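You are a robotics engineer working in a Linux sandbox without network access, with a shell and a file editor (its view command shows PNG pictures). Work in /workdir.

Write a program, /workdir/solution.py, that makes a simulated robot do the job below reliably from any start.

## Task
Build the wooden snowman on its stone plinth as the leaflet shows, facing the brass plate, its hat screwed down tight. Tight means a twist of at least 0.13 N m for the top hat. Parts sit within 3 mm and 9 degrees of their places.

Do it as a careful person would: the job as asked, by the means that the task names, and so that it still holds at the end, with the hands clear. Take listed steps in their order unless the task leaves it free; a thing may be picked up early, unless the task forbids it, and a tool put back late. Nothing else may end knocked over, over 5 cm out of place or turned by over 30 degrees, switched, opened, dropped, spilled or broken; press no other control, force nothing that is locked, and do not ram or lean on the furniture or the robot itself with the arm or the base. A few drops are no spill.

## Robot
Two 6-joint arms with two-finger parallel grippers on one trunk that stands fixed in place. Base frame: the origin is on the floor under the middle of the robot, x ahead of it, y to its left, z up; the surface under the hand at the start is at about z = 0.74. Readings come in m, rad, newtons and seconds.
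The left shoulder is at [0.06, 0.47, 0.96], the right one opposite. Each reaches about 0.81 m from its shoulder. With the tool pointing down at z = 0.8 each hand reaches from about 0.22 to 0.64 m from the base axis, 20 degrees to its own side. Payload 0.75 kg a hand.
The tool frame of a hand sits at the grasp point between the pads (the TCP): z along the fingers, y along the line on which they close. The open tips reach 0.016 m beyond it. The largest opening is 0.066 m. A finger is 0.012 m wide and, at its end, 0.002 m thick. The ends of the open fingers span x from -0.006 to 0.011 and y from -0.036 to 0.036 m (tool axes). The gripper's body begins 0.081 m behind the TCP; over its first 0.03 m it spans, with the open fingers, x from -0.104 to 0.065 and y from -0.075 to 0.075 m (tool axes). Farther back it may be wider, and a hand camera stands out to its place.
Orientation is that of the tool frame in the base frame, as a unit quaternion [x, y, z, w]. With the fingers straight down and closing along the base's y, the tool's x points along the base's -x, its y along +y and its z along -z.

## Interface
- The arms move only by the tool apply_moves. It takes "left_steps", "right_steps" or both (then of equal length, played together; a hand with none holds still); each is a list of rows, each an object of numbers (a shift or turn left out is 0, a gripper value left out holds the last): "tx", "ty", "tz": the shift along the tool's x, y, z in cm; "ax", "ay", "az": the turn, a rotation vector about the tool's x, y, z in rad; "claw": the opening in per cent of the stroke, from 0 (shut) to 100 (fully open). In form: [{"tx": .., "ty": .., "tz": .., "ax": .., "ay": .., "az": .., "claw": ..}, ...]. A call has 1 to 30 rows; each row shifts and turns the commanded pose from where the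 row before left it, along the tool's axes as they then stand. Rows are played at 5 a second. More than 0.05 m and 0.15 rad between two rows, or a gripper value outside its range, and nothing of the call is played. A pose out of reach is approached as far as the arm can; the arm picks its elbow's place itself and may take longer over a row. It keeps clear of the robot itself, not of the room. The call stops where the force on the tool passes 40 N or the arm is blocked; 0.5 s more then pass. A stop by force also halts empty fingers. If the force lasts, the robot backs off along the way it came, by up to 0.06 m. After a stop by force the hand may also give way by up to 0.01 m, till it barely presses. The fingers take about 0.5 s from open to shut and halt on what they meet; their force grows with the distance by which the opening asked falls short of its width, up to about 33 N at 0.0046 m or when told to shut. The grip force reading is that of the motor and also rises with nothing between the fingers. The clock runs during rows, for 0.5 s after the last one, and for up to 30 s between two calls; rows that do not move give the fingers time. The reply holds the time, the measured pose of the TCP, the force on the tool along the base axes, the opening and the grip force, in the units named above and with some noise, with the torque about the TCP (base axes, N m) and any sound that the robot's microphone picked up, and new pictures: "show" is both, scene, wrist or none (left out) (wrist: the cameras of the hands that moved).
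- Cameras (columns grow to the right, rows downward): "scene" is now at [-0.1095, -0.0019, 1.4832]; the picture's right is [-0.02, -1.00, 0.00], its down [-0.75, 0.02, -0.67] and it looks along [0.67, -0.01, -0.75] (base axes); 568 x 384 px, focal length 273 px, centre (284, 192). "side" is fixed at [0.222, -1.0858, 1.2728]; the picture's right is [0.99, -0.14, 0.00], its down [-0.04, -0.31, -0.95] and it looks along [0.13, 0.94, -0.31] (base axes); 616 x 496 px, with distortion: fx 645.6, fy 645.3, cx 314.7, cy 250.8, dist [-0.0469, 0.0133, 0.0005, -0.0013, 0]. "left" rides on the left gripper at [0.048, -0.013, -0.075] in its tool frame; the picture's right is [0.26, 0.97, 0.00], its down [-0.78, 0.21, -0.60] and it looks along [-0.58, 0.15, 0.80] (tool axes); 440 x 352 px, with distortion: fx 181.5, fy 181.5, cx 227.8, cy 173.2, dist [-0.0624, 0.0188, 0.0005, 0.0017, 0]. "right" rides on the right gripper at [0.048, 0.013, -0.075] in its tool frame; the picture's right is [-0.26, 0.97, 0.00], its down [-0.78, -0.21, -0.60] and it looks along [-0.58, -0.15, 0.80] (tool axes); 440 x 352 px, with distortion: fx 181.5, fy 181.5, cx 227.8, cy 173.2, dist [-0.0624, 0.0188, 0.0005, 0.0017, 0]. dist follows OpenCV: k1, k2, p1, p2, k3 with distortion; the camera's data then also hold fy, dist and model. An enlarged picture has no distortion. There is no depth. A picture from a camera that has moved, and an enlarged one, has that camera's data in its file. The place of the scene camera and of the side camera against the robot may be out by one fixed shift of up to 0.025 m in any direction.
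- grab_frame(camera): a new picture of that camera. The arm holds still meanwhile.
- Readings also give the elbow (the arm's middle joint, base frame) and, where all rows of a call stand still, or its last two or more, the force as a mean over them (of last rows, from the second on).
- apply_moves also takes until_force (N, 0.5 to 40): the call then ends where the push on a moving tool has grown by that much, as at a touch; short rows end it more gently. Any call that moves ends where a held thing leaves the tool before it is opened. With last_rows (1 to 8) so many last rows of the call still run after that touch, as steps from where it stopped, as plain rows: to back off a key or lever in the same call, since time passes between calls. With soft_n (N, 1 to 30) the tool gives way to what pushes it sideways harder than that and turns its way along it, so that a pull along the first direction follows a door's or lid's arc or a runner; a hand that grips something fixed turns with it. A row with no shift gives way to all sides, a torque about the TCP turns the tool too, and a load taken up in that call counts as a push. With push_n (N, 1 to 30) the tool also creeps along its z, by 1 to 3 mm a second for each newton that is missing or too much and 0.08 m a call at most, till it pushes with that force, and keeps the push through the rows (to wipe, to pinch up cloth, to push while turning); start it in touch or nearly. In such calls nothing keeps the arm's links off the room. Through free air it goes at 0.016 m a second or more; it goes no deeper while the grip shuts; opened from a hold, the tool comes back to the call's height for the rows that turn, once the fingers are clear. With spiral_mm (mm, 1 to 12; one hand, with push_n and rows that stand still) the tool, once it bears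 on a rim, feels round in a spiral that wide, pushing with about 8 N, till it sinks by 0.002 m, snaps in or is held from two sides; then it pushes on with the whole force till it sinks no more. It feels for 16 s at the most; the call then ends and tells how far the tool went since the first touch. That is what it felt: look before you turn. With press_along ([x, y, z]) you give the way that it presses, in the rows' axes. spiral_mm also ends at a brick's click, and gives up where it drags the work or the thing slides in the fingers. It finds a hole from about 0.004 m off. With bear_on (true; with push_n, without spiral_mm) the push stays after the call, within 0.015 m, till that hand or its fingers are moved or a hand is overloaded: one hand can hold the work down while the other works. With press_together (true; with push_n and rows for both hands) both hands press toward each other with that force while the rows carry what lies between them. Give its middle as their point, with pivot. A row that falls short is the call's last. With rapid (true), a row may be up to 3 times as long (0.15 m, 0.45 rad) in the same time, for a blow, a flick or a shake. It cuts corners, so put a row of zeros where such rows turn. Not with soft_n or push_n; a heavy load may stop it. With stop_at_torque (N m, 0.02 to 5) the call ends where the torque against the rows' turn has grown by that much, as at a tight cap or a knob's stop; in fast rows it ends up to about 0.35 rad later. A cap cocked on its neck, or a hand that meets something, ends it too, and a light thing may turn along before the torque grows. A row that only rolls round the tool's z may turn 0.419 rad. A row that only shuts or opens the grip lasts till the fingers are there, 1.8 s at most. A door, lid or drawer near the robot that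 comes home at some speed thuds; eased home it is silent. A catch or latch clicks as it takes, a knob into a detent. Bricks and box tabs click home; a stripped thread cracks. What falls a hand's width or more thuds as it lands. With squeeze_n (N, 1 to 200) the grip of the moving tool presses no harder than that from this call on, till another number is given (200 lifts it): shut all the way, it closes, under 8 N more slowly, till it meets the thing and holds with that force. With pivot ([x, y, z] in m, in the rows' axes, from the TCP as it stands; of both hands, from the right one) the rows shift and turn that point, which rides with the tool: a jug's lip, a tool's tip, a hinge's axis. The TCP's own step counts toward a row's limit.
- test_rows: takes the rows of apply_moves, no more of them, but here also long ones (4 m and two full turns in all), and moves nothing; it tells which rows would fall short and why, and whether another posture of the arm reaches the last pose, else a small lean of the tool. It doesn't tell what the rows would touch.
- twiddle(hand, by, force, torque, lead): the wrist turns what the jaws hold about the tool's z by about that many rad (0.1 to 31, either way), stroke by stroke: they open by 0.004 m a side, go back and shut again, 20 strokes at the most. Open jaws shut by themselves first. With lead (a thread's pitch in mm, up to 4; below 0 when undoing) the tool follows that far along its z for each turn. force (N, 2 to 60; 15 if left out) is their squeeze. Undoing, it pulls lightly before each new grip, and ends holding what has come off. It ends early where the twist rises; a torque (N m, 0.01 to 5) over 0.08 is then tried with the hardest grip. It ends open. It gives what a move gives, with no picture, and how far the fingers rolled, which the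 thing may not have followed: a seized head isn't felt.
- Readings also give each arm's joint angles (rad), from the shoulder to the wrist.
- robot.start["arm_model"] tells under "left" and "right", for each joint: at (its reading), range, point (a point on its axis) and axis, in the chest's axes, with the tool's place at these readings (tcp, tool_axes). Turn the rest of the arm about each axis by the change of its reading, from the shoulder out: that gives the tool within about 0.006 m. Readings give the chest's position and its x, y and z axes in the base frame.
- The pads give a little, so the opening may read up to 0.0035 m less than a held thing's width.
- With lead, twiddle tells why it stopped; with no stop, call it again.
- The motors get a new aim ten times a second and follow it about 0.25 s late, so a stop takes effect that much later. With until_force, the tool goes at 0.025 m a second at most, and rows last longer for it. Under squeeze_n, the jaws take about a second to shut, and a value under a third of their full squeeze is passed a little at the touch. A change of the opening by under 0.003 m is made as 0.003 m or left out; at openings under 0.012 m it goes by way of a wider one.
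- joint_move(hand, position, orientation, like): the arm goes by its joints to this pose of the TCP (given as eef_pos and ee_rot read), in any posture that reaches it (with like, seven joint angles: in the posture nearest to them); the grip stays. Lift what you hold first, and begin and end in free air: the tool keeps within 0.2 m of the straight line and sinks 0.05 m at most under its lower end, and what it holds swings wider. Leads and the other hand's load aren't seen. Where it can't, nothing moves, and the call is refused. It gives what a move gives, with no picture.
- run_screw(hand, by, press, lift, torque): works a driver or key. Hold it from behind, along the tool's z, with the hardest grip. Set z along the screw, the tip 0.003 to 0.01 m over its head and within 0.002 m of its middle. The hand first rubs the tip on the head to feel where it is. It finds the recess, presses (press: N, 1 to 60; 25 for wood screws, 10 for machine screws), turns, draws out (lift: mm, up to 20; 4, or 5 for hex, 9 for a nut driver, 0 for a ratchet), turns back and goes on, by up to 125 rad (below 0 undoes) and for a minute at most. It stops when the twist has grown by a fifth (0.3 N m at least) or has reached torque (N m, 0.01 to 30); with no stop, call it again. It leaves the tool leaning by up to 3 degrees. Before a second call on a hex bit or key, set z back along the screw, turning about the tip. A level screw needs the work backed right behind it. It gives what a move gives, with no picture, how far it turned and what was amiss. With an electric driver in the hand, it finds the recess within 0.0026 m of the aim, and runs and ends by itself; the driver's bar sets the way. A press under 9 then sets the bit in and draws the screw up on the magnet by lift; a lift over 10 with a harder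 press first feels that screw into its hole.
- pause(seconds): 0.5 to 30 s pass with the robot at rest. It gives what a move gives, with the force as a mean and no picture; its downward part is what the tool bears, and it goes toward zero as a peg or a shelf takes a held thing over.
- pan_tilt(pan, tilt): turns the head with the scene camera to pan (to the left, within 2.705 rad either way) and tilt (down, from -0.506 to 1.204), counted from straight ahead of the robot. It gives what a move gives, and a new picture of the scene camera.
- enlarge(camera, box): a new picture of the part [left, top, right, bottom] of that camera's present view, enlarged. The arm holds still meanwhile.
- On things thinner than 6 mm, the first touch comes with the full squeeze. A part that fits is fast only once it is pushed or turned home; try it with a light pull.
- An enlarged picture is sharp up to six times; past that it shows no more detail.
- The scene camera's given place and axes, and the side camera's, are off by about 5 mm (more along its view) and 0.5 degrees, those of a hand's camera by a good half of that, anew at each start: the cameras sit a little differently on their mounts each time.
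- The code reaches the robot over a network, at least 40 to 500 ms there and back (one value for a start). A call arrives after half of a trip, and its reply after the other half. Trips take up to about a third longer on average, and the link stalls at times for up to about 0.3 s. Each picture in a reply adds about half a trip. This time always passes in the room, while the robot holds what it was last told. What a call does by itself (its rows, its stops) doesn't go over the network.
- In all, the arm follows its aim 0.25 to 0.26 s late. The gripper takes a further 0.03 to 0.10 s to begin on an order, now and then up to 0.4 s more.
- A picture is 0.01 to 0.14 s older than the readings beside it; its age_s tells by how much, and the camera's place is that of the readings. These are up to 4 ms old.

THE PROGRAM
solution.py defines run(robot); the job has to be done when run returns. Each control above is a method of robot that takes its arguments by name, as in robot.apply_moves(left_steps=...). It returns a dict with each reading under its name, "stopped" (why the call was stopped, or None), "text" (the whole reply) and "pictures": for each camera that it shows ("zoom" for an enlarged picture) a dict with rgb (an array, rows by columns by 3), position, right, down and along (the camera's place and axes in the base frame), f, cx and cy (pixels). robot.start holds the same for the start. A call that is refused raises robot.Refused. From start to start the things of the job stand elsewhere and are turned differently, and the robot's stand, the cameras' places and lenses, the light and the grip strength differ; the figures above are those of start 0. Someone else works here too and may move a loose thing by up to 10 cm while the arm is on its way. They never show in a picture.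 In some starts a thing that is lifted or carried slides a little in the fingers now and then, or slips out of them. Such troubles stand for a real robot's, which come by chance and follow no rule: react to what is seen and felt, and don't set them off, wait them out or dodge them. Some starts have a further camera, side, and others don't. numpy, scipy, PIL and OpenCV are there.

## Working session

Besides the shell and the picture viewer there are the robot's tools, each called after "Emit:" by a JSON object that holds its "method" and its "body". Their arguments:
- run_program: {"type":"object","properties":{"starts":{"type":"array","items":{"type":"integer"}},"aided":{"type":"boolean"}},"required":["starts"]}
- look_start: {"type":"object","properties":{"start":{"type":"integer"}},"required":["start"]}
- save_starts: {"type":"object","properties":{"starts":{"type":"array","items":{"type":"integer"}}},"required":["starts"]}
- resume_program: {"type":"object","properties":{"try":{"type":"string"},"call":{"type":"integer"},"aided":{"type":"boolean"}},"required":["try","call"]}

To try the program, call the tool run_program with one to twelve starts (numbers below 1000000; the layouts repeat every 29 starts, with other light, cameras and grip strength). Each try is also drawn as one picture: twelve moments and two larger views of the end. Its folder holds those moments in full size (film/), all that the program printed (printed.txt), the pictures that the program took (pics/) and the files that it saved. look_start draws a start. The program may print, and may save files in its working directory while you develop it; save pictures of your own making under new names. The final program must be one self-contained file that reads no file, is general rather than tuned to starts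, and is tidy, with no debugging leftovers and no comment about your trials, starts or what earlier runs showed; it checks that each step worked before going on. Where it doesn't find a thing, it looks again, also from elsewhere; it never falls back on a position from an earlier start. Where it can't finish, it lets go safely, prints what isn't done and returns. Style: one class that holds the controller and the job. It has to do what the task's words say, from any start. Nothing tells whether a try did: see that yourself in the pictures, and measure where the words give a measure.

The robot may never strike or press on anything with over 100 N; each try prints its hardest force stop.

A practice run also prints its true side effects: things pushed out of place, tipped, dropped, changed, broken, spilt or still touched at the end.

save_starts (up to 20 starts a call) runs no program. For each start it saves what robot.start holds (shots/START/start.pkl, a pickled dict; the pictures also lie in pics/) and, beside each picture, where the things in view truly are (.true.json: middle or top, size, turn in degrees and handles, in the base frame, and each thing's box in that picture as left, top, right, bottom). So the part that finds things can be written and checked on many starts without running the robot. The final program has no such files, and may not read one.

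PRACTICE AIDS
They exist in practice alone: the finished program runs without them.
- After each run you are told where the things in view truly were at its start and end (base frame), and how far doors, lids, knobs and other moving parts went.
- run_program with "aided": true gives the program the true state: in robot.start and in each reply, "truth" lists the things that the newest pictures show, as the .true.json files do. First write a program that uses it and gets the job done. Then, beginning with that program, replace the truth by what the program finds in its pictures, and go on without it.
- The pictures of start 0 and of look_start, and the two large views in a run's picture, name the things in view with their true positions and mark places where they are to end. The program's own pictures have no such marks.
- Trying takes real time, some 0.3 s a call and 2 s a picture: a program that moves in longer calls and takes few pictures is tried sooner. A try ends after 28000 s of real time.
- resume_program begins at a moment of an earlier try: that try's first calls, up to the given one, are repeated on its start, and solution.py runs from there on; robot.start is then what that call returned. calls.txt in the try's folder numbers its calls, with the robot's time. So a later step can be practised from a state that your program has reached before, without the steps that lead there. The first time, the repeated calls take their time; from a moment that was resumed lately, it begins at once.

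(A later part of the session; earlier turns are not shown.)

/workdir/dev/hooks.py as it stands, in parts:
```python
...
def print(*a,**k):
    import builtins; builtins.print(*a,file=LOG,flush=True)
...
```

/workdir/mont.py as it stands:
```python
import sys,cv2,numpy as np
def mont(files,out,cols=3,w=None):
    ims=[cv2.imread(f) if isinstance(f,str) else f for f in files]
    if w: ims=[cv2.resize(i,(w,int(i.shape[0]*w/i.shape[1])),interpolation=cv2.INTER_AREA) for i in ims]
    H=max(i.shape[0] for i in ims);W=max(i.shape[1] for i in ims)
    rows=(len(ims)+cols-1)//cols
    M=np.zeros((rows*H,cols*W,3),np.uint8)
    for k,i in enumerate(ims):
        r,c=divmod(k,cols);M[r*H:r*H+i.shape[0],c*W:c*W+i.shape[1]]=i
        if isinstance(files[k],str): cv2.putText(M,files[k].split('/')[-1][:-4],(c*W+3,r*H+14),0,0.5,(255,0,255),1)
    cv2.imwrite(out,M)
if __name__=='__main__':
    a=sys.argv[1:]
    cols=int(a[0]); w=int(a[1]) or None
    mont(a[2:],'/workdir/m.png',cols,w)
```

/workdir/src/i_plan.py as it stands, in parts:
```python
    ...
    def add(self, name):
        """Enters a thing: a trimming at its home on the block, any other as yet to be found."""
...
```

View /workdir/runs/034_start3/film.png

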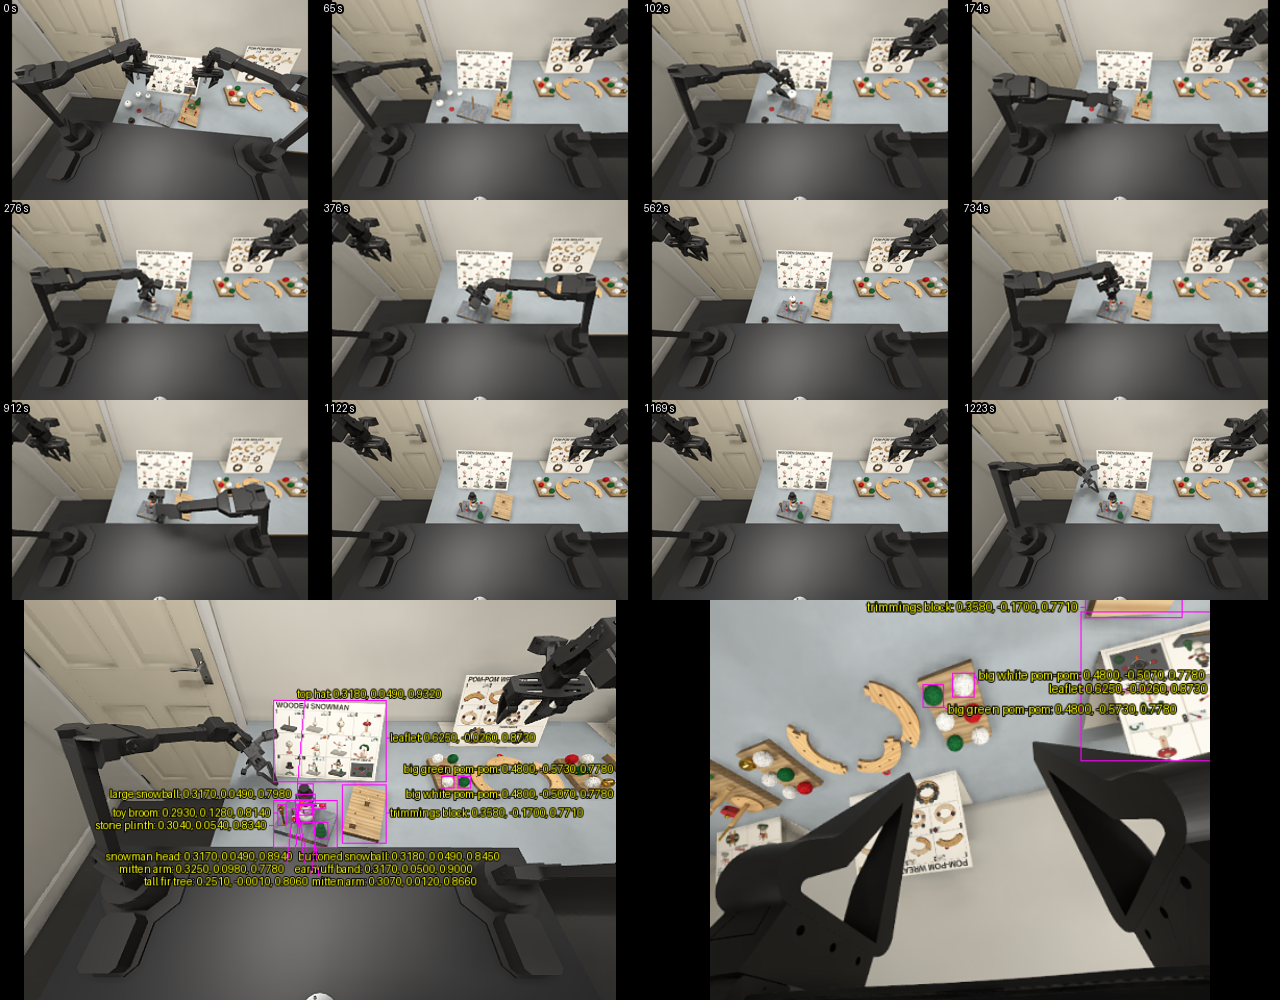

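```bash
cd /workdir; d=runs/034_start3; awk '{print $4}' $d/calls.txt | sort | uniq -c; sed -n '/===== right arm/,/===== earmuffs/p' $d/log.txt | grep -v "joints off" | cut -c1-210 | sed -n '14,140p'
```

```text
    439 apply_moves
    497 enlarge
     20 joint_move
     10 pan_tilt
     18 pause
  [246 c399] block:101/0.97 righta:49/0.80 earmuf:12/0.50 tree:19/0.89 [-0.02  0.05 -0.01  0.29  0.21  0.38]
draw 0.002998316531060416 [ 0.92 -0.63  0.12  1.16  2.68  4.84] [ 0.   -0.   -0.02  0.28  0.    0.  ]
  [247 c401] block:103/0.94 righta:48/0.85 earmuf:15/0.47 tree:23/0.91 [ 0.   -0.01 -0.01 -0.02  0.03 -0.01]
  [248 c401] block:103/0.94 righta:48/0.85 earmuf:13/0.54 tree:23/0.91 [ 0.   -0.01 -0.01 -0.02  0.03 -0.01]
draw 0.006998316531060416 [ 0.42 -0.04 -0.11  0.63  0.44  6.66] [ 0.   -0.   -0.02  0.11  0.16 -0.  ]
  [249 c403] block:97/0.98 righta:57/0.86 tree:24/0.92 [ 0.01 -0.02  0.   -0.04 -0.07 -0.03]
draw 0.010998316531060415 [-1.28  0.27 -0.1  -0.19 -1.25 12.41] [ 0.   -0.   -0.03  0.32  0.03  0.  ]
  [250 c405] block:93/0.99 righta:57/0.77 tree:20/0.95 [-0.   -0.01 -0.01  0.05  0.08  0.11]
draw 0.014998316531060416 [ 0.1  -0.03 -0.02 -0.44 -0.43 15.81] [-0.    0.    0.09  0.38 -0.01  0.  ]
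  [251 c407] block:89/1.00 righta:57/0.77 tree:18/0.89 [-0.   -0.02  0.01  0.02 -0.01  0.07]
draw 0.018998316531060416 [ 0.32 -0.16  0.05  0.24  0.19 20.23] [-0.    0.    0.03  0.35  0.07  0.  ]
  [252 c410] block:77/1.00 righta:55/0.65 earmuf:18/0.83 tree:12/0.92 [ 0.   -0.02  0.   -0.06 -0.02 -0.04]
in hand [ 0.04  0.04  0.05  0.44  0.93 -0.43] 0.013
PLACE 0 0 0.0
  [253 c412] plinth:56/0.96 block:40/0.95 largeb:22/0.73 button:41/0.85 scarf:24/0.38 head:52/0.92 nose:22/0.36 leftar:9/0.89 righta:52/0.38 broom:18/1.00 [-0.    0.   -0.    0.01  0.14  0.04]
  [254 c412] plinth:56/0.96 block:41/0.95 largeb:22/0.73 button:41/0.88 scarf:25/0.36 head:51/0.86 nose:22/0.45 leftar:9/0.89 righta:50/0.84 broom:18/0.94 [-0.    0.   -0.    0.01  0.14  0.04]
  [255 c412] plinth:58/0.95 block:40/0.95 largeb:22/0.73 button:39/0.92 head:56/0.89 righta:50/0.84 broom:18/1.00 [-0.    0.   -0.    0.01  0.14  0.04]
  [256 c414] plinth:48/1.00 block:51/0.92 largeb:34/0.76 button:74/0.89 scarf:23/0.48 head:50/0.82 nose:41/0.54 leftar:9/1.00 righta:49/0.73 tree:15/0.80 broom:16/0.81 [-0.41  0.46  0.07  3.48 -1.14 -0.82]
  [257 c414] plinth:48/1.00 block:50/0.92 largeb:34/0.74 button:76/0.89 scarf:23/0.57 head:46/0.85 nose:41/0.54 leftar:9/1.00 righta:49/0.73 tree:15/0.80 broom:16/0.81 [-0.41  0.46  0.07  3.48 -1.14 -0.82]
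  [258 c417] plinth:47/0.98 block:61/0.93 largeb:36/0.78 button:83/0.89 scarf:27/0.48 head:50/0.82 nose:45/0.53 leftar:10/0.90 righta:48/0.73 tree:16/0.75 broom:13/0.92 [ 0.02 -0.04 -0.    0.01  0.11  0.51]
  [259 c417] plinth:47/0.98 block:60/0.95 largeb:36/0.78 button:83/0.88 scarf:29/0.41 head:50/0.82 nose:45/0.53 leftar:11/0.91 righta:48/0.73 tree:16/0.75 broom:13/0.92 [ 0.02 -0.04 -0.    0.01  0.11  0.51]
  [260 c417] plinth:44/0.95 block:61/0.93 largeb:37/0.76 button:80/0.88 head:48/0.83 nose:41/0.54 leftar:11/0.91 righta:49/0.65 tree:15/0.73 broom:13/0.85 [ 0.02 -0.04 -0.    0.01  0.11  0.51]
  [261 c417] block:106/0.98 largeb:24/0.67 button:125/0.89 head:55/0.80 nose:15/0.67 leftar:33/0.85 righta:102/0.51 tree:50/0.82 broom:51/0.96 [ 0.02 -0.04 -0.    0.01  0.11  0.51]
steer 21.0 [-0.44 -0.91 -0.58  0.97 -0.77 21.45] [0. 0.] 0.1
  [262 c420] plinth:51/0.96 block:62/0.92 largeb:39/0.77 button:80/0.89 scarf:28/0.57 head:52/0.85 nose:48/0.48 leftar:11/1.00 righta:47/0.66 tree:10/0.80 broom:13/1.00 [ 0.06 -0.08 -0.11  0.01  0.18  0.02]
  [263 c420] block:97/0.98 largeb:19/0.53 button:121/0.86 scarf:66/0.55 head:62/0.81 nose:14/0.64 leftar:34/0.82 righta:107/0.52 tree:34/0.74 broom:45/0.98 [ 0.06 -0.08 -0.11  0.01  0.18  0.02]
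steer 18.0 [-0.55 -0.26 -0.1   0.59 -1.25 17.58] [ 0. -0.] 0.2
  [264 c423] plinth:50/0.96 block:57/0.89 largeb:38/0.79 button:74/0.89 scarf:27/0.59 head:52/0.88 nose:48/0.54 leftar:11/0.91 righta:48/0.65 tree:11/0.82 broom:18/0.94 [-0.01  0.01 -0.02  0.46  0.04 -0.14]
  [265 c423] block:96/1.00 largeb:24/0.46 button:116/0.88 scarf:65/0.57 head:60/0.83 nose:13/0.69 leftar:35/0.77 righta:108/0.51 tree:31/0.74 broom:49/0.94 [-0.01  0.01 -0.02  0.46  0.04 -0.14]
steer 16.5 [-0.21 -0.38 -0.2   1.2  -0.46 16.66] [ 0. -0.] 0.2
  [266 c426] plinth:49/0.90 block:60/0.90 largeb:38/0.84 button:79/0.81 scarf:26/0.69 head:46/0.91 nose:51/0.45 leftar:11/0.91 righta:47/0.70 broom:15/1.00 [ 0.04  0.01  0.05 -0.26 -0.36  0.14]
  [267 c426] block:92/1.00 largeb:17/0.53 button:108/0.87 scarf:69/0.62 head:52/0.87 nose:9/0.56 leftar:40/0.78 righta:109/0.56 broom:46/0.89 [ 0.04  0.01  0.05 -0.26 -0.36  0.14]
steer 15.5 [-0.01  0.14  0.26 -1.51 -0.94 15.22] [ 0. -0.] 0.2
  [268 c429] plinth:51/0.96 block:60/0.90 largeb:38/0.68 button:76/0.83 scarf:28/0.71 head:48/0.88 nose:44/0.45 leftar:12/0.92 righta:50/0.66 broom:14/1.00 [-0.02 -0.01 -0.01 -0.03  0.   -0.09]
  [269 c429] plinth:51/0.96 block:60/0.90 largeb:36/0.69 button:75/0.87 scarf:27/0.70 head:48/0.92 nose:46/0.46 leftar:12/0.83 righta:46/0.65 broom:14/1.00 [-0.02 -0.01 -0.01 -0.03  0.   -0.09]
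  [270 c429] block:99/1.00 largeb:19/0.58 button:111/0.85 scarf:66/0.64 head:52/0.85 leftar:35/0.77 righta:106/0.54 broom:45/0.93 [-0.02 -0.01 -0.01 -0.03  0.   -0.09]
steer 15.0 [-0.18  0.14 -0.19  0.03 -0.01 14.61] [ 0. -0.] 0.3
  [271 c432] plinth:46/1.00 block:59/0.93 largeb:42/0.74 button:80/0.85 scarf:27/0.52 head:50/0.88 nose:53/0.47 leftar:12/0.75 righta:49/0.71 broom:15/1.00 [-0.01 -0.01 -0.02 -0.03  0.14 -0.02]
  [272 c432] plinth:46/1.00 block:60/0.93 largeb:42/0.76 button:77/0.83 scarf:27/0.48 head:48/0.90 nose:51/0.55 leftar:12/0.75 righta:49/0.71 broom:15/1.00 [-0.01 -0.01 -0.02 -0.03  0.14 -0.02]
  [273 c432] plinth:48/1.00 block:57/0.95 largeb:40/0.75 button:81/0.83 scarf:27/0.63 head:54/0.85 nose:45/0.47 leftar:12/0.83 righta:48/0.65 broom:15/1.00 [-0.01 -0.01 -0.02 -0.03  0.14 -0.02]
  [274 c432] block:95/1.00 largeb:20/0.75 button:112/0.84 scarf:68/0.72 head:62/0.87 leftar:33/0.76 righta:110/0.52 broom:45/0.93 [-0.01 -0.01 -0.02 -0.03  0.14 -0.02]
steer 10.0 [ 0.33 -0.31  0.14 -0.54  0.78 12.24] [ 0. -0.] 0.0
  [275 c435] plinth:44/1.00 block:45/0.84 largeb:34/0.76 button:92/0.84 scarf:29/0.55 head:54/0.89 nose:42/0.48 leftar:9/0.78 righta:49/0.65 broom:16/0.88 [ 0.04 -0.01  0.02 -0.05 -0.06 -0.15]
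  [276 c435] plinth:43/1.00 block:46/0.85 largeb:35/0.77 button:89/0.85 scarf:29/0.66 head:54/0.91 nose:41/0.46 leftar:13/0.62 righta:49/0.69 broom:16/0.88 [ 0.04 -0.01  0.02 -0.05 -0.06 -0.15]
  [277 c435] block:99/1.00 largeb:17/0.53 button:111/0.82 scarf:67/0.67 head:66/0.86 leftar:37/0.81 righta:99/0.52 broom:54/0.93 [ 0.04 -0.01  0.02 -0.05 -0.06 -0.15]
steer 7.0 [ 0.46 -0.58  0.27  0.78  4.18 11.8 ] [ 0. -0.] 0.2
  [278 c438] plinth:44/1.00 block:38/0.92 largeb:36/0.72 button:74/0.89 scarf:35/0.57 head:62/0.89 nose:39/0.46 leftar:12/0.92 righta:53/0.55 broom:17/0.82 [-0.01  0.01 -0.01  0.06  0.15 -0.09]
  [279 c438] plinth:43/1.00 block:39/0.90 largeb:35/0.71 button:73/0.88 scarf:36/0.58 head:62/0.90 nose:39/0.38 leftar:12/0.92 righta:53/0.55 broom:17/0.82 [-0.01  0.01 -0.01  0.06  0.15 -0.09]
  [280 c438] plinth:45/0.98 block:38/0.92 largeb:32/0.69 button:72/0.88 scarf:36/0.53 head:65/0.88 leftar:10/0.80 righta:51/0.51 broom:20/0.85 [-0.01  0.01 -0.01  0.06  0.15 -0.09]
  [281 c438] block:100/1.00 largeb:20/0.45 button:104/0.76 scarf:66/0.64 head:64/0.83 leftar:37/0.84 righta:88/0.64 tree:32/0.78 broom:68/0.85 [-0.01  0.01 -0.01  0.06  0.15 -0.09]
steer 4.0 [ 1.52 -0.64  0.43  2.03  8.1  11.12] [ 0. -0.] 0.0
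  [282 c441] plinth:51/0.96 block:52/0.90 largeb:35/0.71 button:84/0.82 scarf:29/0.59 head:53/0.91 nose:45/0.44 leftar:10/1.00 righta:52/0.63 tree:10/0.80 broom:16/0.94 [ 0.03 -0.02 -0.02 -0.1  -0.18 -0.13]
  [283 c441] plinth:52/0.98 block:50/0.90 largeb:35/0.71 button:81/0.81 scarf:26/0.58 head:56/0.91 nose:46/0.46 leftar:11/0.91 righta:53/0.66 tree:11/0.64 broom:16/0.94 [ 0.03 -0.02 -0.02 -0.1  -0.18 -0.13]
  [284 c441] block:98/0.99 largeb:22/0.59 button:111/0.80 scarf:66/0.59 head:76/0.82 nose:10/0.40 leftar:36/0.81 righta:97/0.59 tree:31/0.71 broom:52/0.90 [ 0.03 -0.02 -0.02 -0.1  -0.18 -0.13]
steer 19.0 [-0.72  0.   -0.47  0.5  -0.07 18.76] [ 0. -0.] 0.6
  [285 c444] plinth:52/0.98 block:49/0.92 largeb:39/0.72 button:78/0.81 scarf:27/0.67 head:59/0.88 nose:45/0.49 leftar:11/0.91 righta:52/0.63 broom:17/0.88 [ 0.01  0.02 -0.01  0.17  0.11  0.25]
  [286 c444] plinth:54/0.98 block:49/0.94 largeb:38/0.68 button:78/0.81 scarf:29/0.62 head:58/0.83 nose:44/0.45 leftar:12/0.83 righta:51/0.63 broom:16/0.88 [ 0.01  0.02 -0.01  0.17  0.11  0.25]
  [287 c444] block:97/0.99 largeb:20/0.40 button:116/0.78 scarf:68/0.56 head:74/0.93 nose:9/1.00 leftar:35/0.80 righta:97/0.59 broom:55/0.89 [ 0.01  0.02 -0.01  0.17  0.11  0.25]
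steer 18.0 [-0.17  0.26 -0.12 -0.28  0.4  18.78] [-0.37 -1.04] 0.7
  [288 c447] plinth:50/0.98 block:53/0.87 largeb:39/0.77 button:82/0.85 scarf:26/0.69 head:58/0.91 nose:50/0.48 leftar:11/0.91 righta:55/0.62 broom:14/0.93 [-0.02 -0.01  0.   -0.03  0.05 -0.09]
  [289 c447] plinth:50/1.00 block:51/0.90 largeb:39/0.79 button:81/0.88 scarf:26/0.69 head:56/0.91 nose:49/0.47 leftar:13/0.85 righta:51/0.59 broom:14/0.93 [-0.02 -0.01  0.   -0.03  0.05 -0.09]
  [290 c447] block:93/1.00 largeb:19/0.42 button:110/0.82 scarf:65/0.63 head:74/0.96 nose:11/1.00 leftar:35/0.80 righta:107/0.56 broom:56/0.88 [-0.02 -0.01  0.   -0.03  0.05 -0.09]
steer 16.5 [-0.16 -0.3  -0.    0.52 -0.64 16.54] [-0.37 -1.04] 0.7
  [291 c450] plinth:50/1.00 block:52/0.88 largeb:40/0.72 button:75/0.81 scarf:32/0.72 head:61/0.92 nose:48/0.48 leftar:14/0.86 righta:53/0.62 broom:14/0.93 [ 0.01  0.    0.02 -0.07 -0.07 -0.02]
  [292 c450] block:96/1.00 largeb:20/0.50 button:108/0.81 scarf:66/0.61 head:75/0.96 nose:9/0.89 leftar:36/0.81 righta:106/0.57 broom:48/0.96 [ 0.01  0.    0.02 -0.07 -0.07 -0.02]
steer 15.5 [-0.28  0.08 -0.09  0.26 -0.25 15.21] [-0.37 -1.04] 0.7
  [293 c453] plinth:47/0.98 block:49/0.90 largeb:38/0.76 button:82/0.82 scarf:31/0.65 head:64/0.92 nose:54/0.46 leftar:15/0.80 righta:55/0.60 broom:16/0.94 [ 0.04  0.03  0.04  0.17 -0.27  0.24]
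  [294 c453] block:91/1.00 largeb:20/0.40 button:108/0.76 scarf:71/0.62 head:67/0.94 leftar:39/0.74 righta:115/0.55 broom:58/0.88 [ 0.04  0.03  0.04  0.17 -0.27  0.24]
steer 10.0 [ 0.56 -0.18  0.06  0.92  1.62 10.92] [-0.37 -1.04] 0.5
  [295 c456] plinth:47/1.00 block:43/0.91 largeb:35/0.69 button:89/0.84 scarf:31/0.61 head:66/0.94 nose:43/0.47 leftar:11/0.82 righta:56/0.57 broom:14/0.93 [-0.05 -0.05 -0.04 -0.17  0.52 -0.18]
  [296 c456] plinth:46/1.00 block:47/0.89 largeb:36/0.69 button:89/0.85 scarf:30/0.67 head:66/0.94 nose:43/0.44 leftar:11/0.82 righta:54/0.57 broom:14/0.93 [-0.05 -0.05 -0.04 -0.17  0.52 -0.18]
  [297 c456] block:93/1.00 largeb:22/0.50 button:99/0.87 scarf:68/0.66 head:69/0.93 leftar:35/0.83 righta:108/0.53 broom:54/0.87 [-0.05 -0.05 -0.04 -0.17  0.52 -0.18]
steer 7.0 [-0.07  0.19 -0.13  1.18  2.1  10.67] [-0.37 -1.04] 0.5
  [298 c459] plinth:42/1.00 block:37/0.86 largeb:37/0.76 button:92/0.80 scarf:30/0.67 head:63/0.92 nose:44/0.50 leftar:13/0.77 righta:52/0.58 broom:18/0.94 [ 0.01  0.01  0.01  0.02 -0.09 -0.02]
  [299 c459] block:90/1.00 largeb:18/0.33 button:97/0.75 scarf:68/0.66 head:66/0.97 leftar:40/0.75 righta:92/0.59 broom:64/0.89 [ 0.01  0.01  0.01  0.02 -0.09 -0.02]
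steer 4.0 [ 0.73 -0.16  0.4   2.2   5.67  9.86] [-0.37 -1.04] 0.6
  [300 c462] plinth:52/1.00 block:52/0.85 largeb:38/0.71 button:76/0.87 scarf:28/0.68 head:56/0.93 nose:43/0.47 leftar:12/1.00 righta:56/0.57 broom:19/0.79 [ 0.01 -0.02  0.02 -0.11 -0.15 -0.08]
  [301 c462] block:91/1.00 largeb:21/0.52 button:107/0.79 scarf:66/0.58 head:68/0.96 leftar:37/0.73 righta:107/0.58 broom:60/0.90 [ 0.01 -0.02  0.02 -0.11 -0.15 -0.08]
steer 19.0 [-0.66  0.46 -0.35 -0.47 -1.42 18.44] [-0.37 -1.04] 0.8
  [302 c465] plinth:43/1.00 block:44/0.86 largeb:37/0.73 button:83/0.84 scarf:29/0.69 head:62/0.89 nose:41/0.49 leftar:13/0.85 righta:57/0.51 broom:19/0.79 [-0.03  0.02  0.02  0.12  0.18  0.05]
  [303 c465] block:95/1.00 largeb:20/0.45 button:116/0.78 scarf:68/0.62 head:75/0.97 leftar:36/0.86 righta:101/0.58 broom:67/0.87 [-0.03  0.02  0.02  0.12  0.18  0.05]
steer 18.0 [-0.13  0.1  -0.31 -0.46 -0.63 18.56] [0.36 1.04] 0.8
  [304 c468] plinth:41/1.00 block:38/0.89 largeb:36/0.69 button:85/0.80 scarf:29/0.66 head:61/0.97 nose:44/0.48 leftar:11/0.73 righta:59/0.51 broom:22/0.86 [ 0.03 -0.02  0.03 -0.21 -0.21  0.01]
  [305 c468] plinth:42/0.98 block:41/0.88 largeb:35/0.74 button:83/0.81 scarf:30/0.63 head:59/0.92 nose:42/0.50 leftar:11/0.82 righta:57/0.58 broom:21/0.86 [ 0.03 -0.02  0.03 -0.21 -0.21  0.01]
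  [306 c468] block:93/1.00 largeb:20/0.45 button:105/0.85 scarf:66/0.58 head:70/0.94 leftar:36/0.81 righta:105/0.56 broom:63/0.90 [ 0.03 -0.02  0.03 -0.21 -0.21  0.01]
steer 16.5 [-0.45  0.36  0.08  1.01 -0.77 15.85] [0.36 1.04] 0.9
  [307 c471] plinth:42/0.98 block:45/0.84 largeb:34/0.74 button:86/0.84 scarf:30/0.60 head:60/0.95 nose:43/0.49 leftar:14/0.86 righta:57/0.61 broom:22/0.86 [-0.   -0.01 -0.02 -0.01  0.05  0.04]
  [308 c471] plinth:41/1.00 block:44/0.86 largeb:37/0.76 button:90/0.80 scarf:30/0.57 head:62/0.90 nose:42/0.45 leftar:14/0.86 righta:57/0.63 broom:21/0.86 [-0.   -0.01 -0.02 -0.01  0.05  0.04]
  [309 c471] block:91/1.00 largeb:21/0.48 button:103/0.82 scarf:66/0.65 head:69/0.87 leftar:41/0.83 righta:106/0.54 broom:69/0.88 [-0.   -0.01 -0.02 -0.01  0.05  0.04]
steer 15.5 [-0.46  0.32 -0.09 -1.42 -1.69 14.74] [0.36 1.04] 0.8
  [310 c474] plinth:42/0.98 block:39/0.92 largeb:33/0.73 button:84/0.83 scarf:32/0.78 head:61/0.97 nose:43/0.49 leftar:11/0.73 righta:58/0.57 broom:19/0.95 [ 0.    0.08  0.02  0.42 -0.14  0.04]
  [311 c474] block:93/1.00 largeb:20/0.35 button:98/0.76 scarf:66/0.65 head:69/0.97 leftar:40/0.75 righta:105/0.61 broom:66/0.85 [ 0.    0.08  0.02  0.42 -0.14  0.04]
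steer 15.0 [-0.12 -0.01  0.32  0.1   0.37 15.26] [0.36 1.04] 0.8
  [312 c477] plinth:43/1.00 block:42/0.86 largeb:35/0.74 button:93/0.80 scarf:33/0.48 head:64/0.86 nose:41/0.51 leftar:13/0.85 righta:52/0.62 broom:20/0.90 [ 0.01 -0.04  0.01 -0.23  0.04 -0.05]
  [313 c477] plinth:42/1.00 block:43/0.88 largeb:36/0.75 button:93/0.80 scarf:33/0.52 head:64/0.88 nose:43/0.51 leftar:13/0.85 righta:52/0.62 broom:22/0.91 [ 0.01 -0.04  0.01 -0.23  0.04 -0.05]
  [314 c477] block:84/1.00 largeb:17/0.35 button:98/0.76 scarf:68/0.65 head:68/0.85 leftar:43/0.81 righta:98/0.52 broom:69/0.84 [ 0.01 -0.04  0.01 -0.23  0.04 -0.05]
steer 10.0 [ 0.11 -0.11  0.18 -0.72 -0.17  9.97] [0.36 1.04] 0.7
  [315 c480] plinth:46/1.00 block:33/0.94 largeb:32/0.69 button:86/0.81 scarf:32/0.34 head:63/0.94 nose:45/0.51 leftar:15/0.87 righta:52/0.60 broom:20/0.90 [ 0.01 -0.05 -0.   -0.32 -0.09 -0.07]
  [316 c480] plinth:46/1.00 block:33/0.94 largeb:32/0.69 button:85/0.81 scarf:33/0.48 head:54/0.93 nose:45/0.49 leftar:15/0.87 righta:52/0.60 broom:20/0.90 [ 0.01 -0.05 -0.   -0.32 -0.09 -0.07]
  [317 c480] plinth:46/1.00 block:33/0.94 largeb:32/0.69 button:85/0.82 scarf:33/0.48 head:53/0.92 nose:41/0.44 leftar:15/0.87 righta:52/0.60 broom:20/0.90 [ 0.01 -0.05 -0.   -0.32 -0.09 -0.07]
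  [318 c480] plinth:46/1.00 block:35/0.94 largeb:31/0.71 button:83/0.84 head:65/0.94 leftar:16/0.94 righta:52/0.58 broom:22/0.82 [ 0.01 -0.05 -0.   -0.32 -0.09 -0.07]
  [319 c480] block:88/1.00 largeb:16/0.31 button:101/0.76 head:69/0.84 leftar:43/0.79 righta:93/0.57 broom:69/0.88 [ 0.01 -0.05 -0.   -0.32 -0.09 -0.07]
steer 7.0 [ 0.64 -0.04  0.27 -0.42  2.33  8.94] [0.36 1.04] 0.5
  [320 c484] plinth:41/1.00 block:47/0.81 largeb:42/0.74 button:95/0.83 scarf:31/0.39 head:55/0.87 nose:56/0.62 leftar:18/0.94 righta:49/0.59 broom:15/0.93 [ 0.01  0.03 -0.01  0.25 -0.03 -0.03]
  [321 c484] plinth:41/1.00 block:47/0.81 largeb:42/0.74 button:94/0.84 scarf:32/0.47 head:56/0.86 nose:56/0.62 leftar:18/0.94 righta:49/0.59 broom:15/0.93 [ 0.01  0.03 -0.01  0.25 -0.03 -0.03]
  [322 c484] plinth:44/1.00 block:48/0.85 largeb:45/0.73 button:93/0.84 head:53/0.87 nose:56/0.54 leftar:20/0.95 righta:48/0.58 broom:15/0.93 [ 0.01  0.03 -0.01  0.25 -0.03 -0.03]
  [323 c484] block:75/0.99 largeb:17/0.29 button:88/0.77 head:53/0.94 leftar:58/0.84 righta:101/0.25 broom:51/0.80 [ 0.01  0.03 -0.01  0.25 -0.03 -0.03]
steer -0.4 [-0.04  0.21  0.24 -1.07  0.08 -0.1 ] [0.36 1.04] 0.6
  [324 c488] plinth:73/0.92 block:53/0.85 largeb:39/0.90 button:67/0.87 scarf:23/0.65 head:53/0.87 nose:44/0.64 leftar:11/0.91 righta:39/0.41 broom:13/0.92 [-0.01 -0.02 -0.02 -0.12  0.12  0.08]
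  [325 c488] plinth:73/0.92 block:53/0.85 largeb:39/0.90 button:67/0.87 scarf:24/0.67 head:53/0.87 nose:44/0.61 leftar:11/0.91 righta:35/0.46 broom:13/0.92 [-0.01 -0.02 -0.02 -0.12  0.12  0.08]
  [326 c488] plinth:72/0.93 block:55/0.85 largeb:38/0.89 button:67/0.87 scarf:23/0.65 head:51/0.88 nose:43/0.63 leftar:11/0.91 broom:13/0.92 [-0.01 -0.02 -0.02 -0.12  0.12  0.08]
  [327 c488] plinth:18/0.50 block:87/1.00 largeb:21/0.67 button:63/0.86 scarf:60/0.72 head:133/0.85 nose:34/0.74 leftar:23/0.83 broom:45/0.93 [-0.01 -0.02 -0.02 -0.12  0.12  0.08]
Starting afresh: the right arm is not where it was.
  [328 c498] plinth:322/0.89 block:237/0.99 leafle:33/1.00 hat:83/0.42 [-0.    0.05 -0.02  0.29 -0.11 -0.01]
  [329 c498] plinth:324/0.90 block:236/0.99 leafle:32/1.00 hat:84/0.75 [-0.    0.05 -0.02  0.29 -0.11 -0.01]
MISFIT right arm [ 0.71  0.4  -0.04  0.43  0.13 -1.01]
===== earmuffs c 498 t 
```

```bash
cd /workdir; d=runs/034_start3/ov; python3 mont.py 3 620 $d/263.jpg $d/274.jpg $d/281.jpg $d/314.jpg $d/319.jpg $d/323.jpg $d/322.jpg $d/326.jpg $d/327.jpg
```

```text
(no output)
```

View /workdir/m.png

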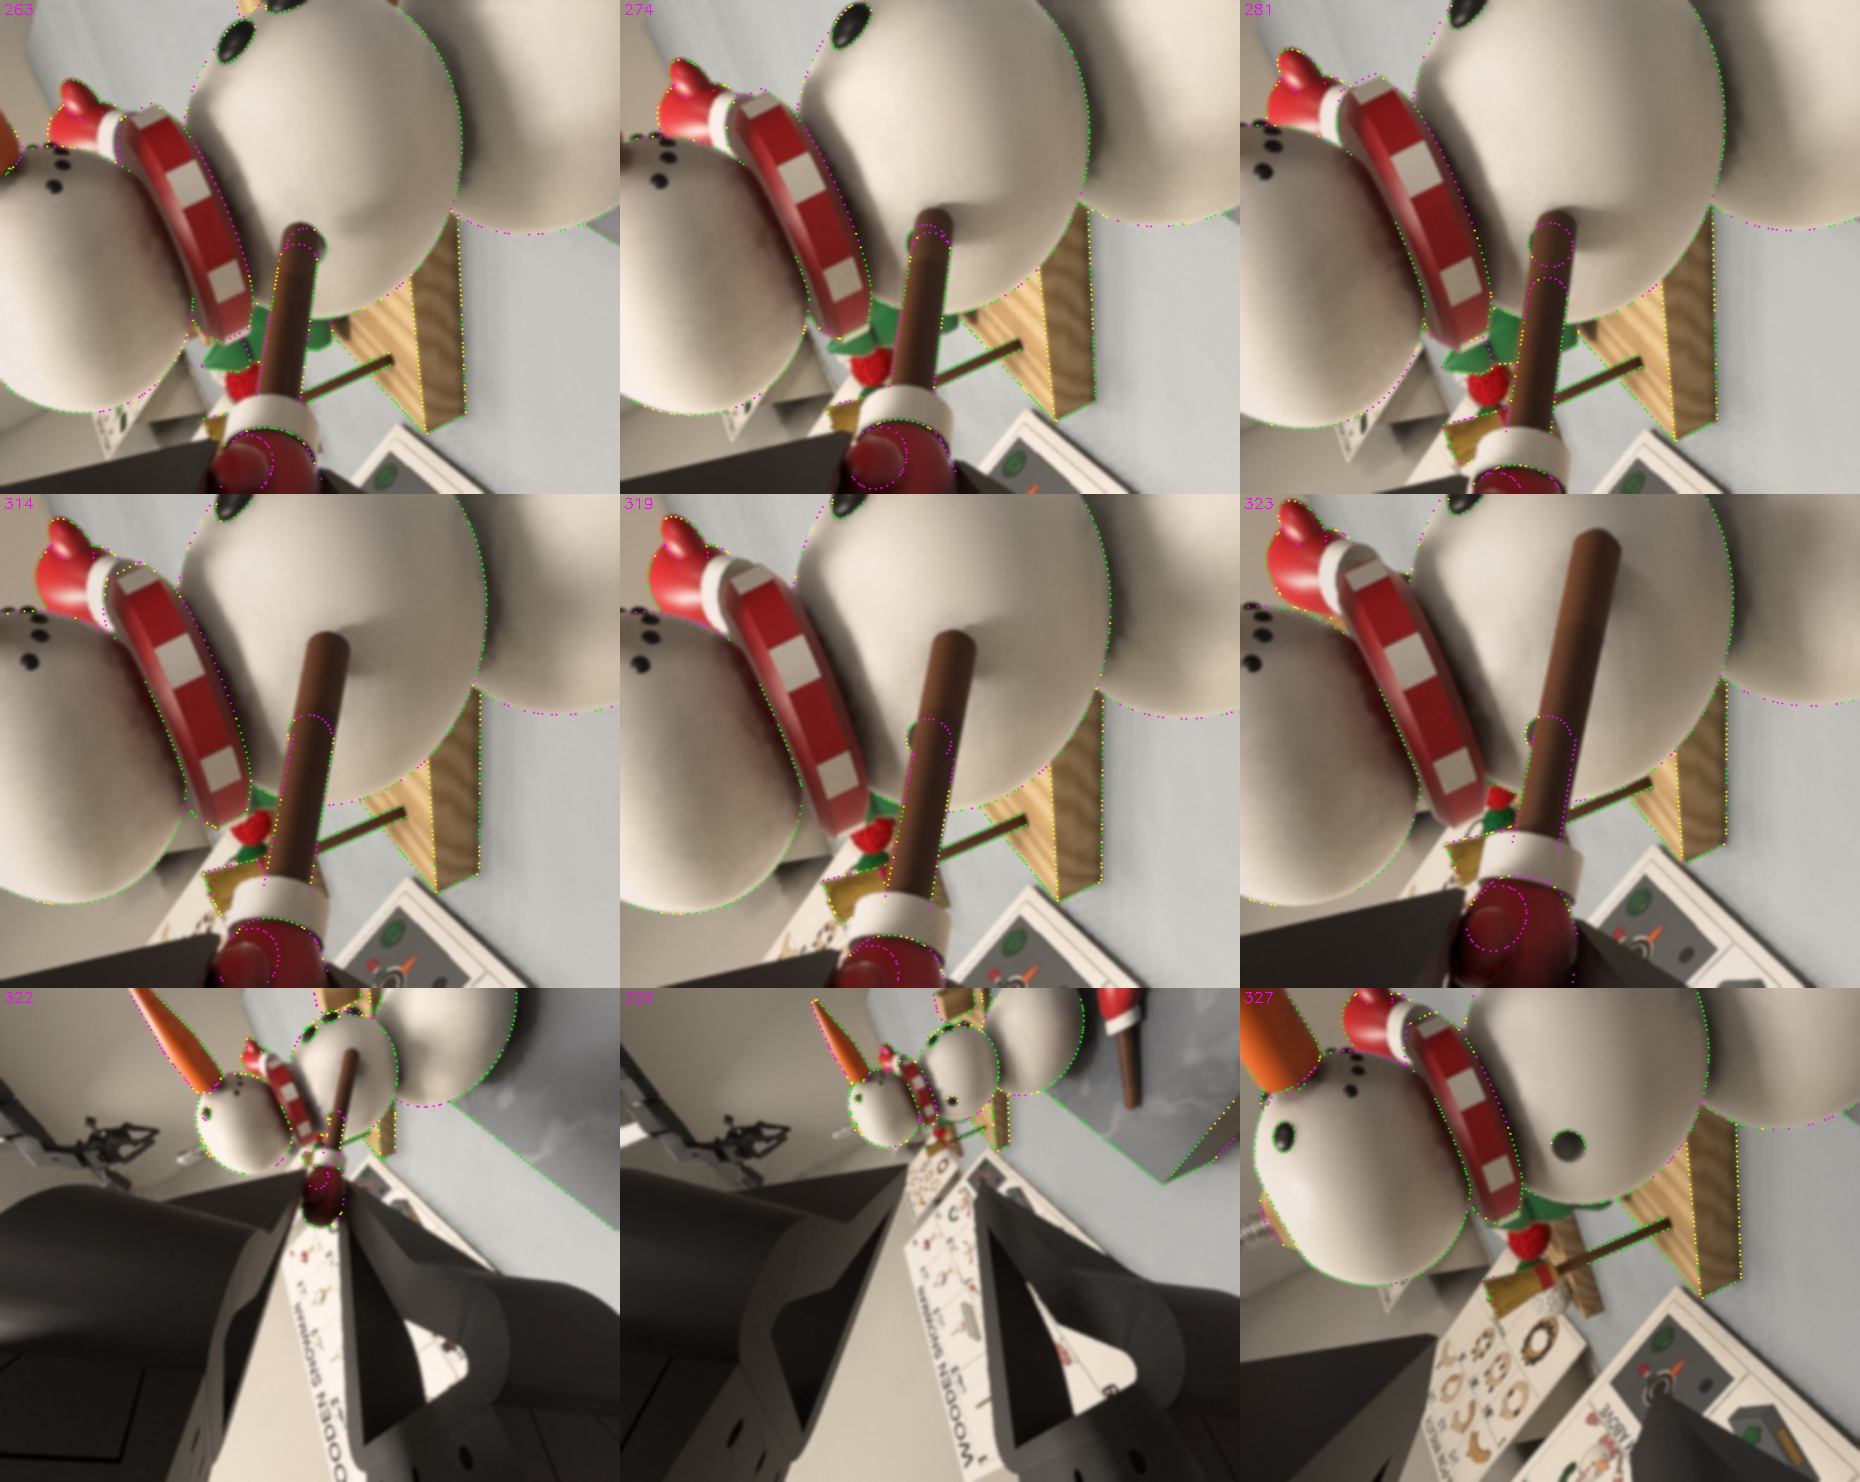

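```bash
cd /workdir; python3 - <<'EOF'
import json,glob,collections
S=collections.defaultdict(set)
for f in glob.glob('shots/*/pics/*scene.true.json'):
    d=json.load(open(f)); d=d if isinstance(d,list) else d.get('things',d)
    for t in d: S[t['name']].add(tuple(t['size']))
for k,v in S.items():
    if 'pom' not in k and 'wreath' not in k: print(k,len(v),sorted(v)[:3])
EOF
d=runs/034_start3; sed -n '/===== nose/,/===== left arm/p' $d/log.txt | grep -v "joints off" | sed -E 's/^  \[([0-9]+) c([0-9]+)\].*(nose:[0-9]+\/[0-9.]+).*/\1 c\2 \3/' | cut -c1-70 | paste -sd' ' | fold -w 4000
```

```text
stone plinth 1 [(0.2, 0.13, 0.189)]
large snowball 1 [(0.058, 0.058, 0.052)]
buttoned snowball 1 [(0.049, 0.049, 0.043)]
snowman head 1 [(0.042, 0.042, 0.036)]
scarf ring 1 [(0.038, 0.038, 0.009)]
earmuff band 1 [(0.059, 0.022, 0.033)]
carrot nose 1 [(0.013, 0.013, 0.042)]
mitten arm 1 [(0.014, 0.014, 0.064)]
toy broom 1 [(0.021, 0.021, 0.12)]
tall fir tree 1 [(0.042, 0.042, 0.099)]
top hat 1 [(0.05, 0.05, 0.032)]
trimmings block 1 [(0.13, 0.22, 0.062)]
leaflet 1 [(0.42, 0.193, 0.265)]
===== nose c 217 t  124 c223 nose:21/0.90 125 c223 nose:63/0.87 inspect nose [-0.22 -0.38  0.01  0.21 -0.07 -0.08] 1.038662283290179 PLAN nose 4.301345650528037 right 90.00000000000001 0.0124000000000000 126 c228 nose:21/1.00 127 c228 nose:56/0.93 approach [-0.13 -0.37  0.06  1.37  0.29  0.54] 128 c230 nose:22/1.00 129 c232 nose:24/1.00 130 c234 nose:24/1.00 take off 2 [ 0.05  0.26 -0.16] [-0.52 -0.13 -0.88] width 0.0121 0.012400000000000001 131 c237 nose:15/1.00 draw 0.0029996036861595883 [-0.16 -0.42 -0.08 -0.24  0.06  1.45] [ 0.  132 c239 nose:26/0.85 draw 0.006999603686159588 [-0.02 -0.27 -0.39 -0.44  0.52  6.37] [-0.   133 c241 nose:31/0.94 draw 0.010999603686159588 [ 0.12 -0.13 -0.14 -0.01  0.16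 10.66] [-0.   134 c243 nose:35/0.80 draw 0.014999603686159588 [ 0.09 -0.27  0.07  0.08  0.2  15.46] [-0.   135 c246 nose:32/0.84 in hand [-0.37 -0.29 -0.3   0.01 -0.36  0.06] 0.0113 PLACE 0 22 0.37911752463628523 136 c248 nose:33/0.73 137 c250 nose:33/0.82 138 c253 nose:31/0.68 139 c253 nose:59/0.97 steer 18.0 [-0.36  0.02 -0.35  0.17 -0.15 17.89] [0. 0.] 0.2 140 c256 nose:32/0.62 141 c256 nose:61/0.89 steer 15.0 [-0.17 -0.16 -0.15 -0.14 -0.34 15.18] [0. 0.] 0.3 142 c259 nose:32/0.72 143 c259 nose:73/0.93 steer 13.5 [-0.24 -0.02 -0.3  -0.57  0.14 13.35] [0. 0.] 0.3 144 c262 nose:24/0.62 145 c262 nose:68/0.81 steer 7.0 [ 0.15 -0.39  0.09 -0.25 -0.41  6.99] [0. 0.] 0.9 146 c265 nose:21/0.48 147 c265 nose:22/0.55 148 c265 nose:68/0.59 steer 4.0 [-2.23 -1.12 -0.04  0.44  1.17  3.2 ] [0. 0.] 1.8 149 c269 nose:15/0.33 150 c269 nose:11/0.27   [151 c269] plinth:105/0.90 largeb:28/0.89 button:51/0.92 scarf:34/0.   [152 c269] plinth:39/0.69 button:15/0.93 scarf:14/0.79 head:130/0.82 Starting afresh: the nose is not where it was. 153 c271 nose:22/0.50 draw 0.0026239263435089396 [-0.13  0.4  -0.04 -0.71  0.81  2.11] [ 0.2 154 c273 nose:27/0.59 draw 0.00662392634350894 [-0.53  0.61 -0.12 -0.33  0.74  5.97] [ 0.51  155 c275 nose:32/0.44 156 c275 nose:30/0.60 draw 0.010623926343508939 [-0.19  1.32  0.24 -0.32 -1.65 11.75] [ 0.93 157 c277 nose:33/0.67 draw 0.014623926343508939 [-0.23  1.47 -0.22 -0.29  1.6  13.93] [ 1.02 158 c280 nose:30/0.80 in hand [ 0.82  0.86  0.34 -0.31 -2.91  1.27] 0.0112   [159 c290] plinth:323/0.90 block:233/0.99 leafle:32/1.00 hat:85/0.74 PLACE 0 22 0.4774488358373066 160 c293 nose:30/0.90 161 c295 nose:30/0.80 162 c298 nose:33/0.70 163 c298 nose:50/0.82 steer 18.0 [ 1.26 -0.02  0.07 -0.54  1.36 17.39] [0. 0.] -0.6 164 c301 nose:33/0.70 165 c301 nose:64/0.89 steer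 15.0 [ 0.17 -0.33 -0.01  0.5   0.39 15.23] [0. 0.] -0.6 166 c304 nose:33/0.64 167 c304 nose:68/0.79 steer 13.5 [ 0.43 -0.44 -0.02  0.43  0.41 12.95] [0. 0.] -0.6 168 c307 nose:25/0.64 169 c307 nose:70/0.80 steer 7.0 [ 1.07 -0.54 -0.05 -0.01 -0.27  7.56] [0. 0.] 0.3 170 c310 nose:20/0.40 171 c310 nose:22/0.55 172 c310 nose:47/0.79 steer 4.0 [-2.5   1.63 -0.31 -0.91  0.44  0.83] [0. 0.] 0.8 173 c314 nose:19/0.47 174 c314 nose:48/0.71 steer -1.0 [ 0.24 -0.    0.2  -0.51  0.75 -0.7 ] [0. 0.] 0.8 175 c318 nose:27/0.85 176 c318 nose:74/0.84 left [-0.06 -0.37  0.27  0.01  0.    0.92] MISFIT nose [ 0.02  0.24  0.   -0.02  0.49  1.04] ===== left arm c 318 t 
```

```bash
cd /workdir; d=runs/034_start3/ov; python3 mont.py 3 620 $d/143.jpg $d/145.jpg $d/148.jpg $d/149.jpg $d/176.jpg $d/245.jpg $d/251.jpg $d/252.jpg $d/255.jpg
```

```text
(no output)
```

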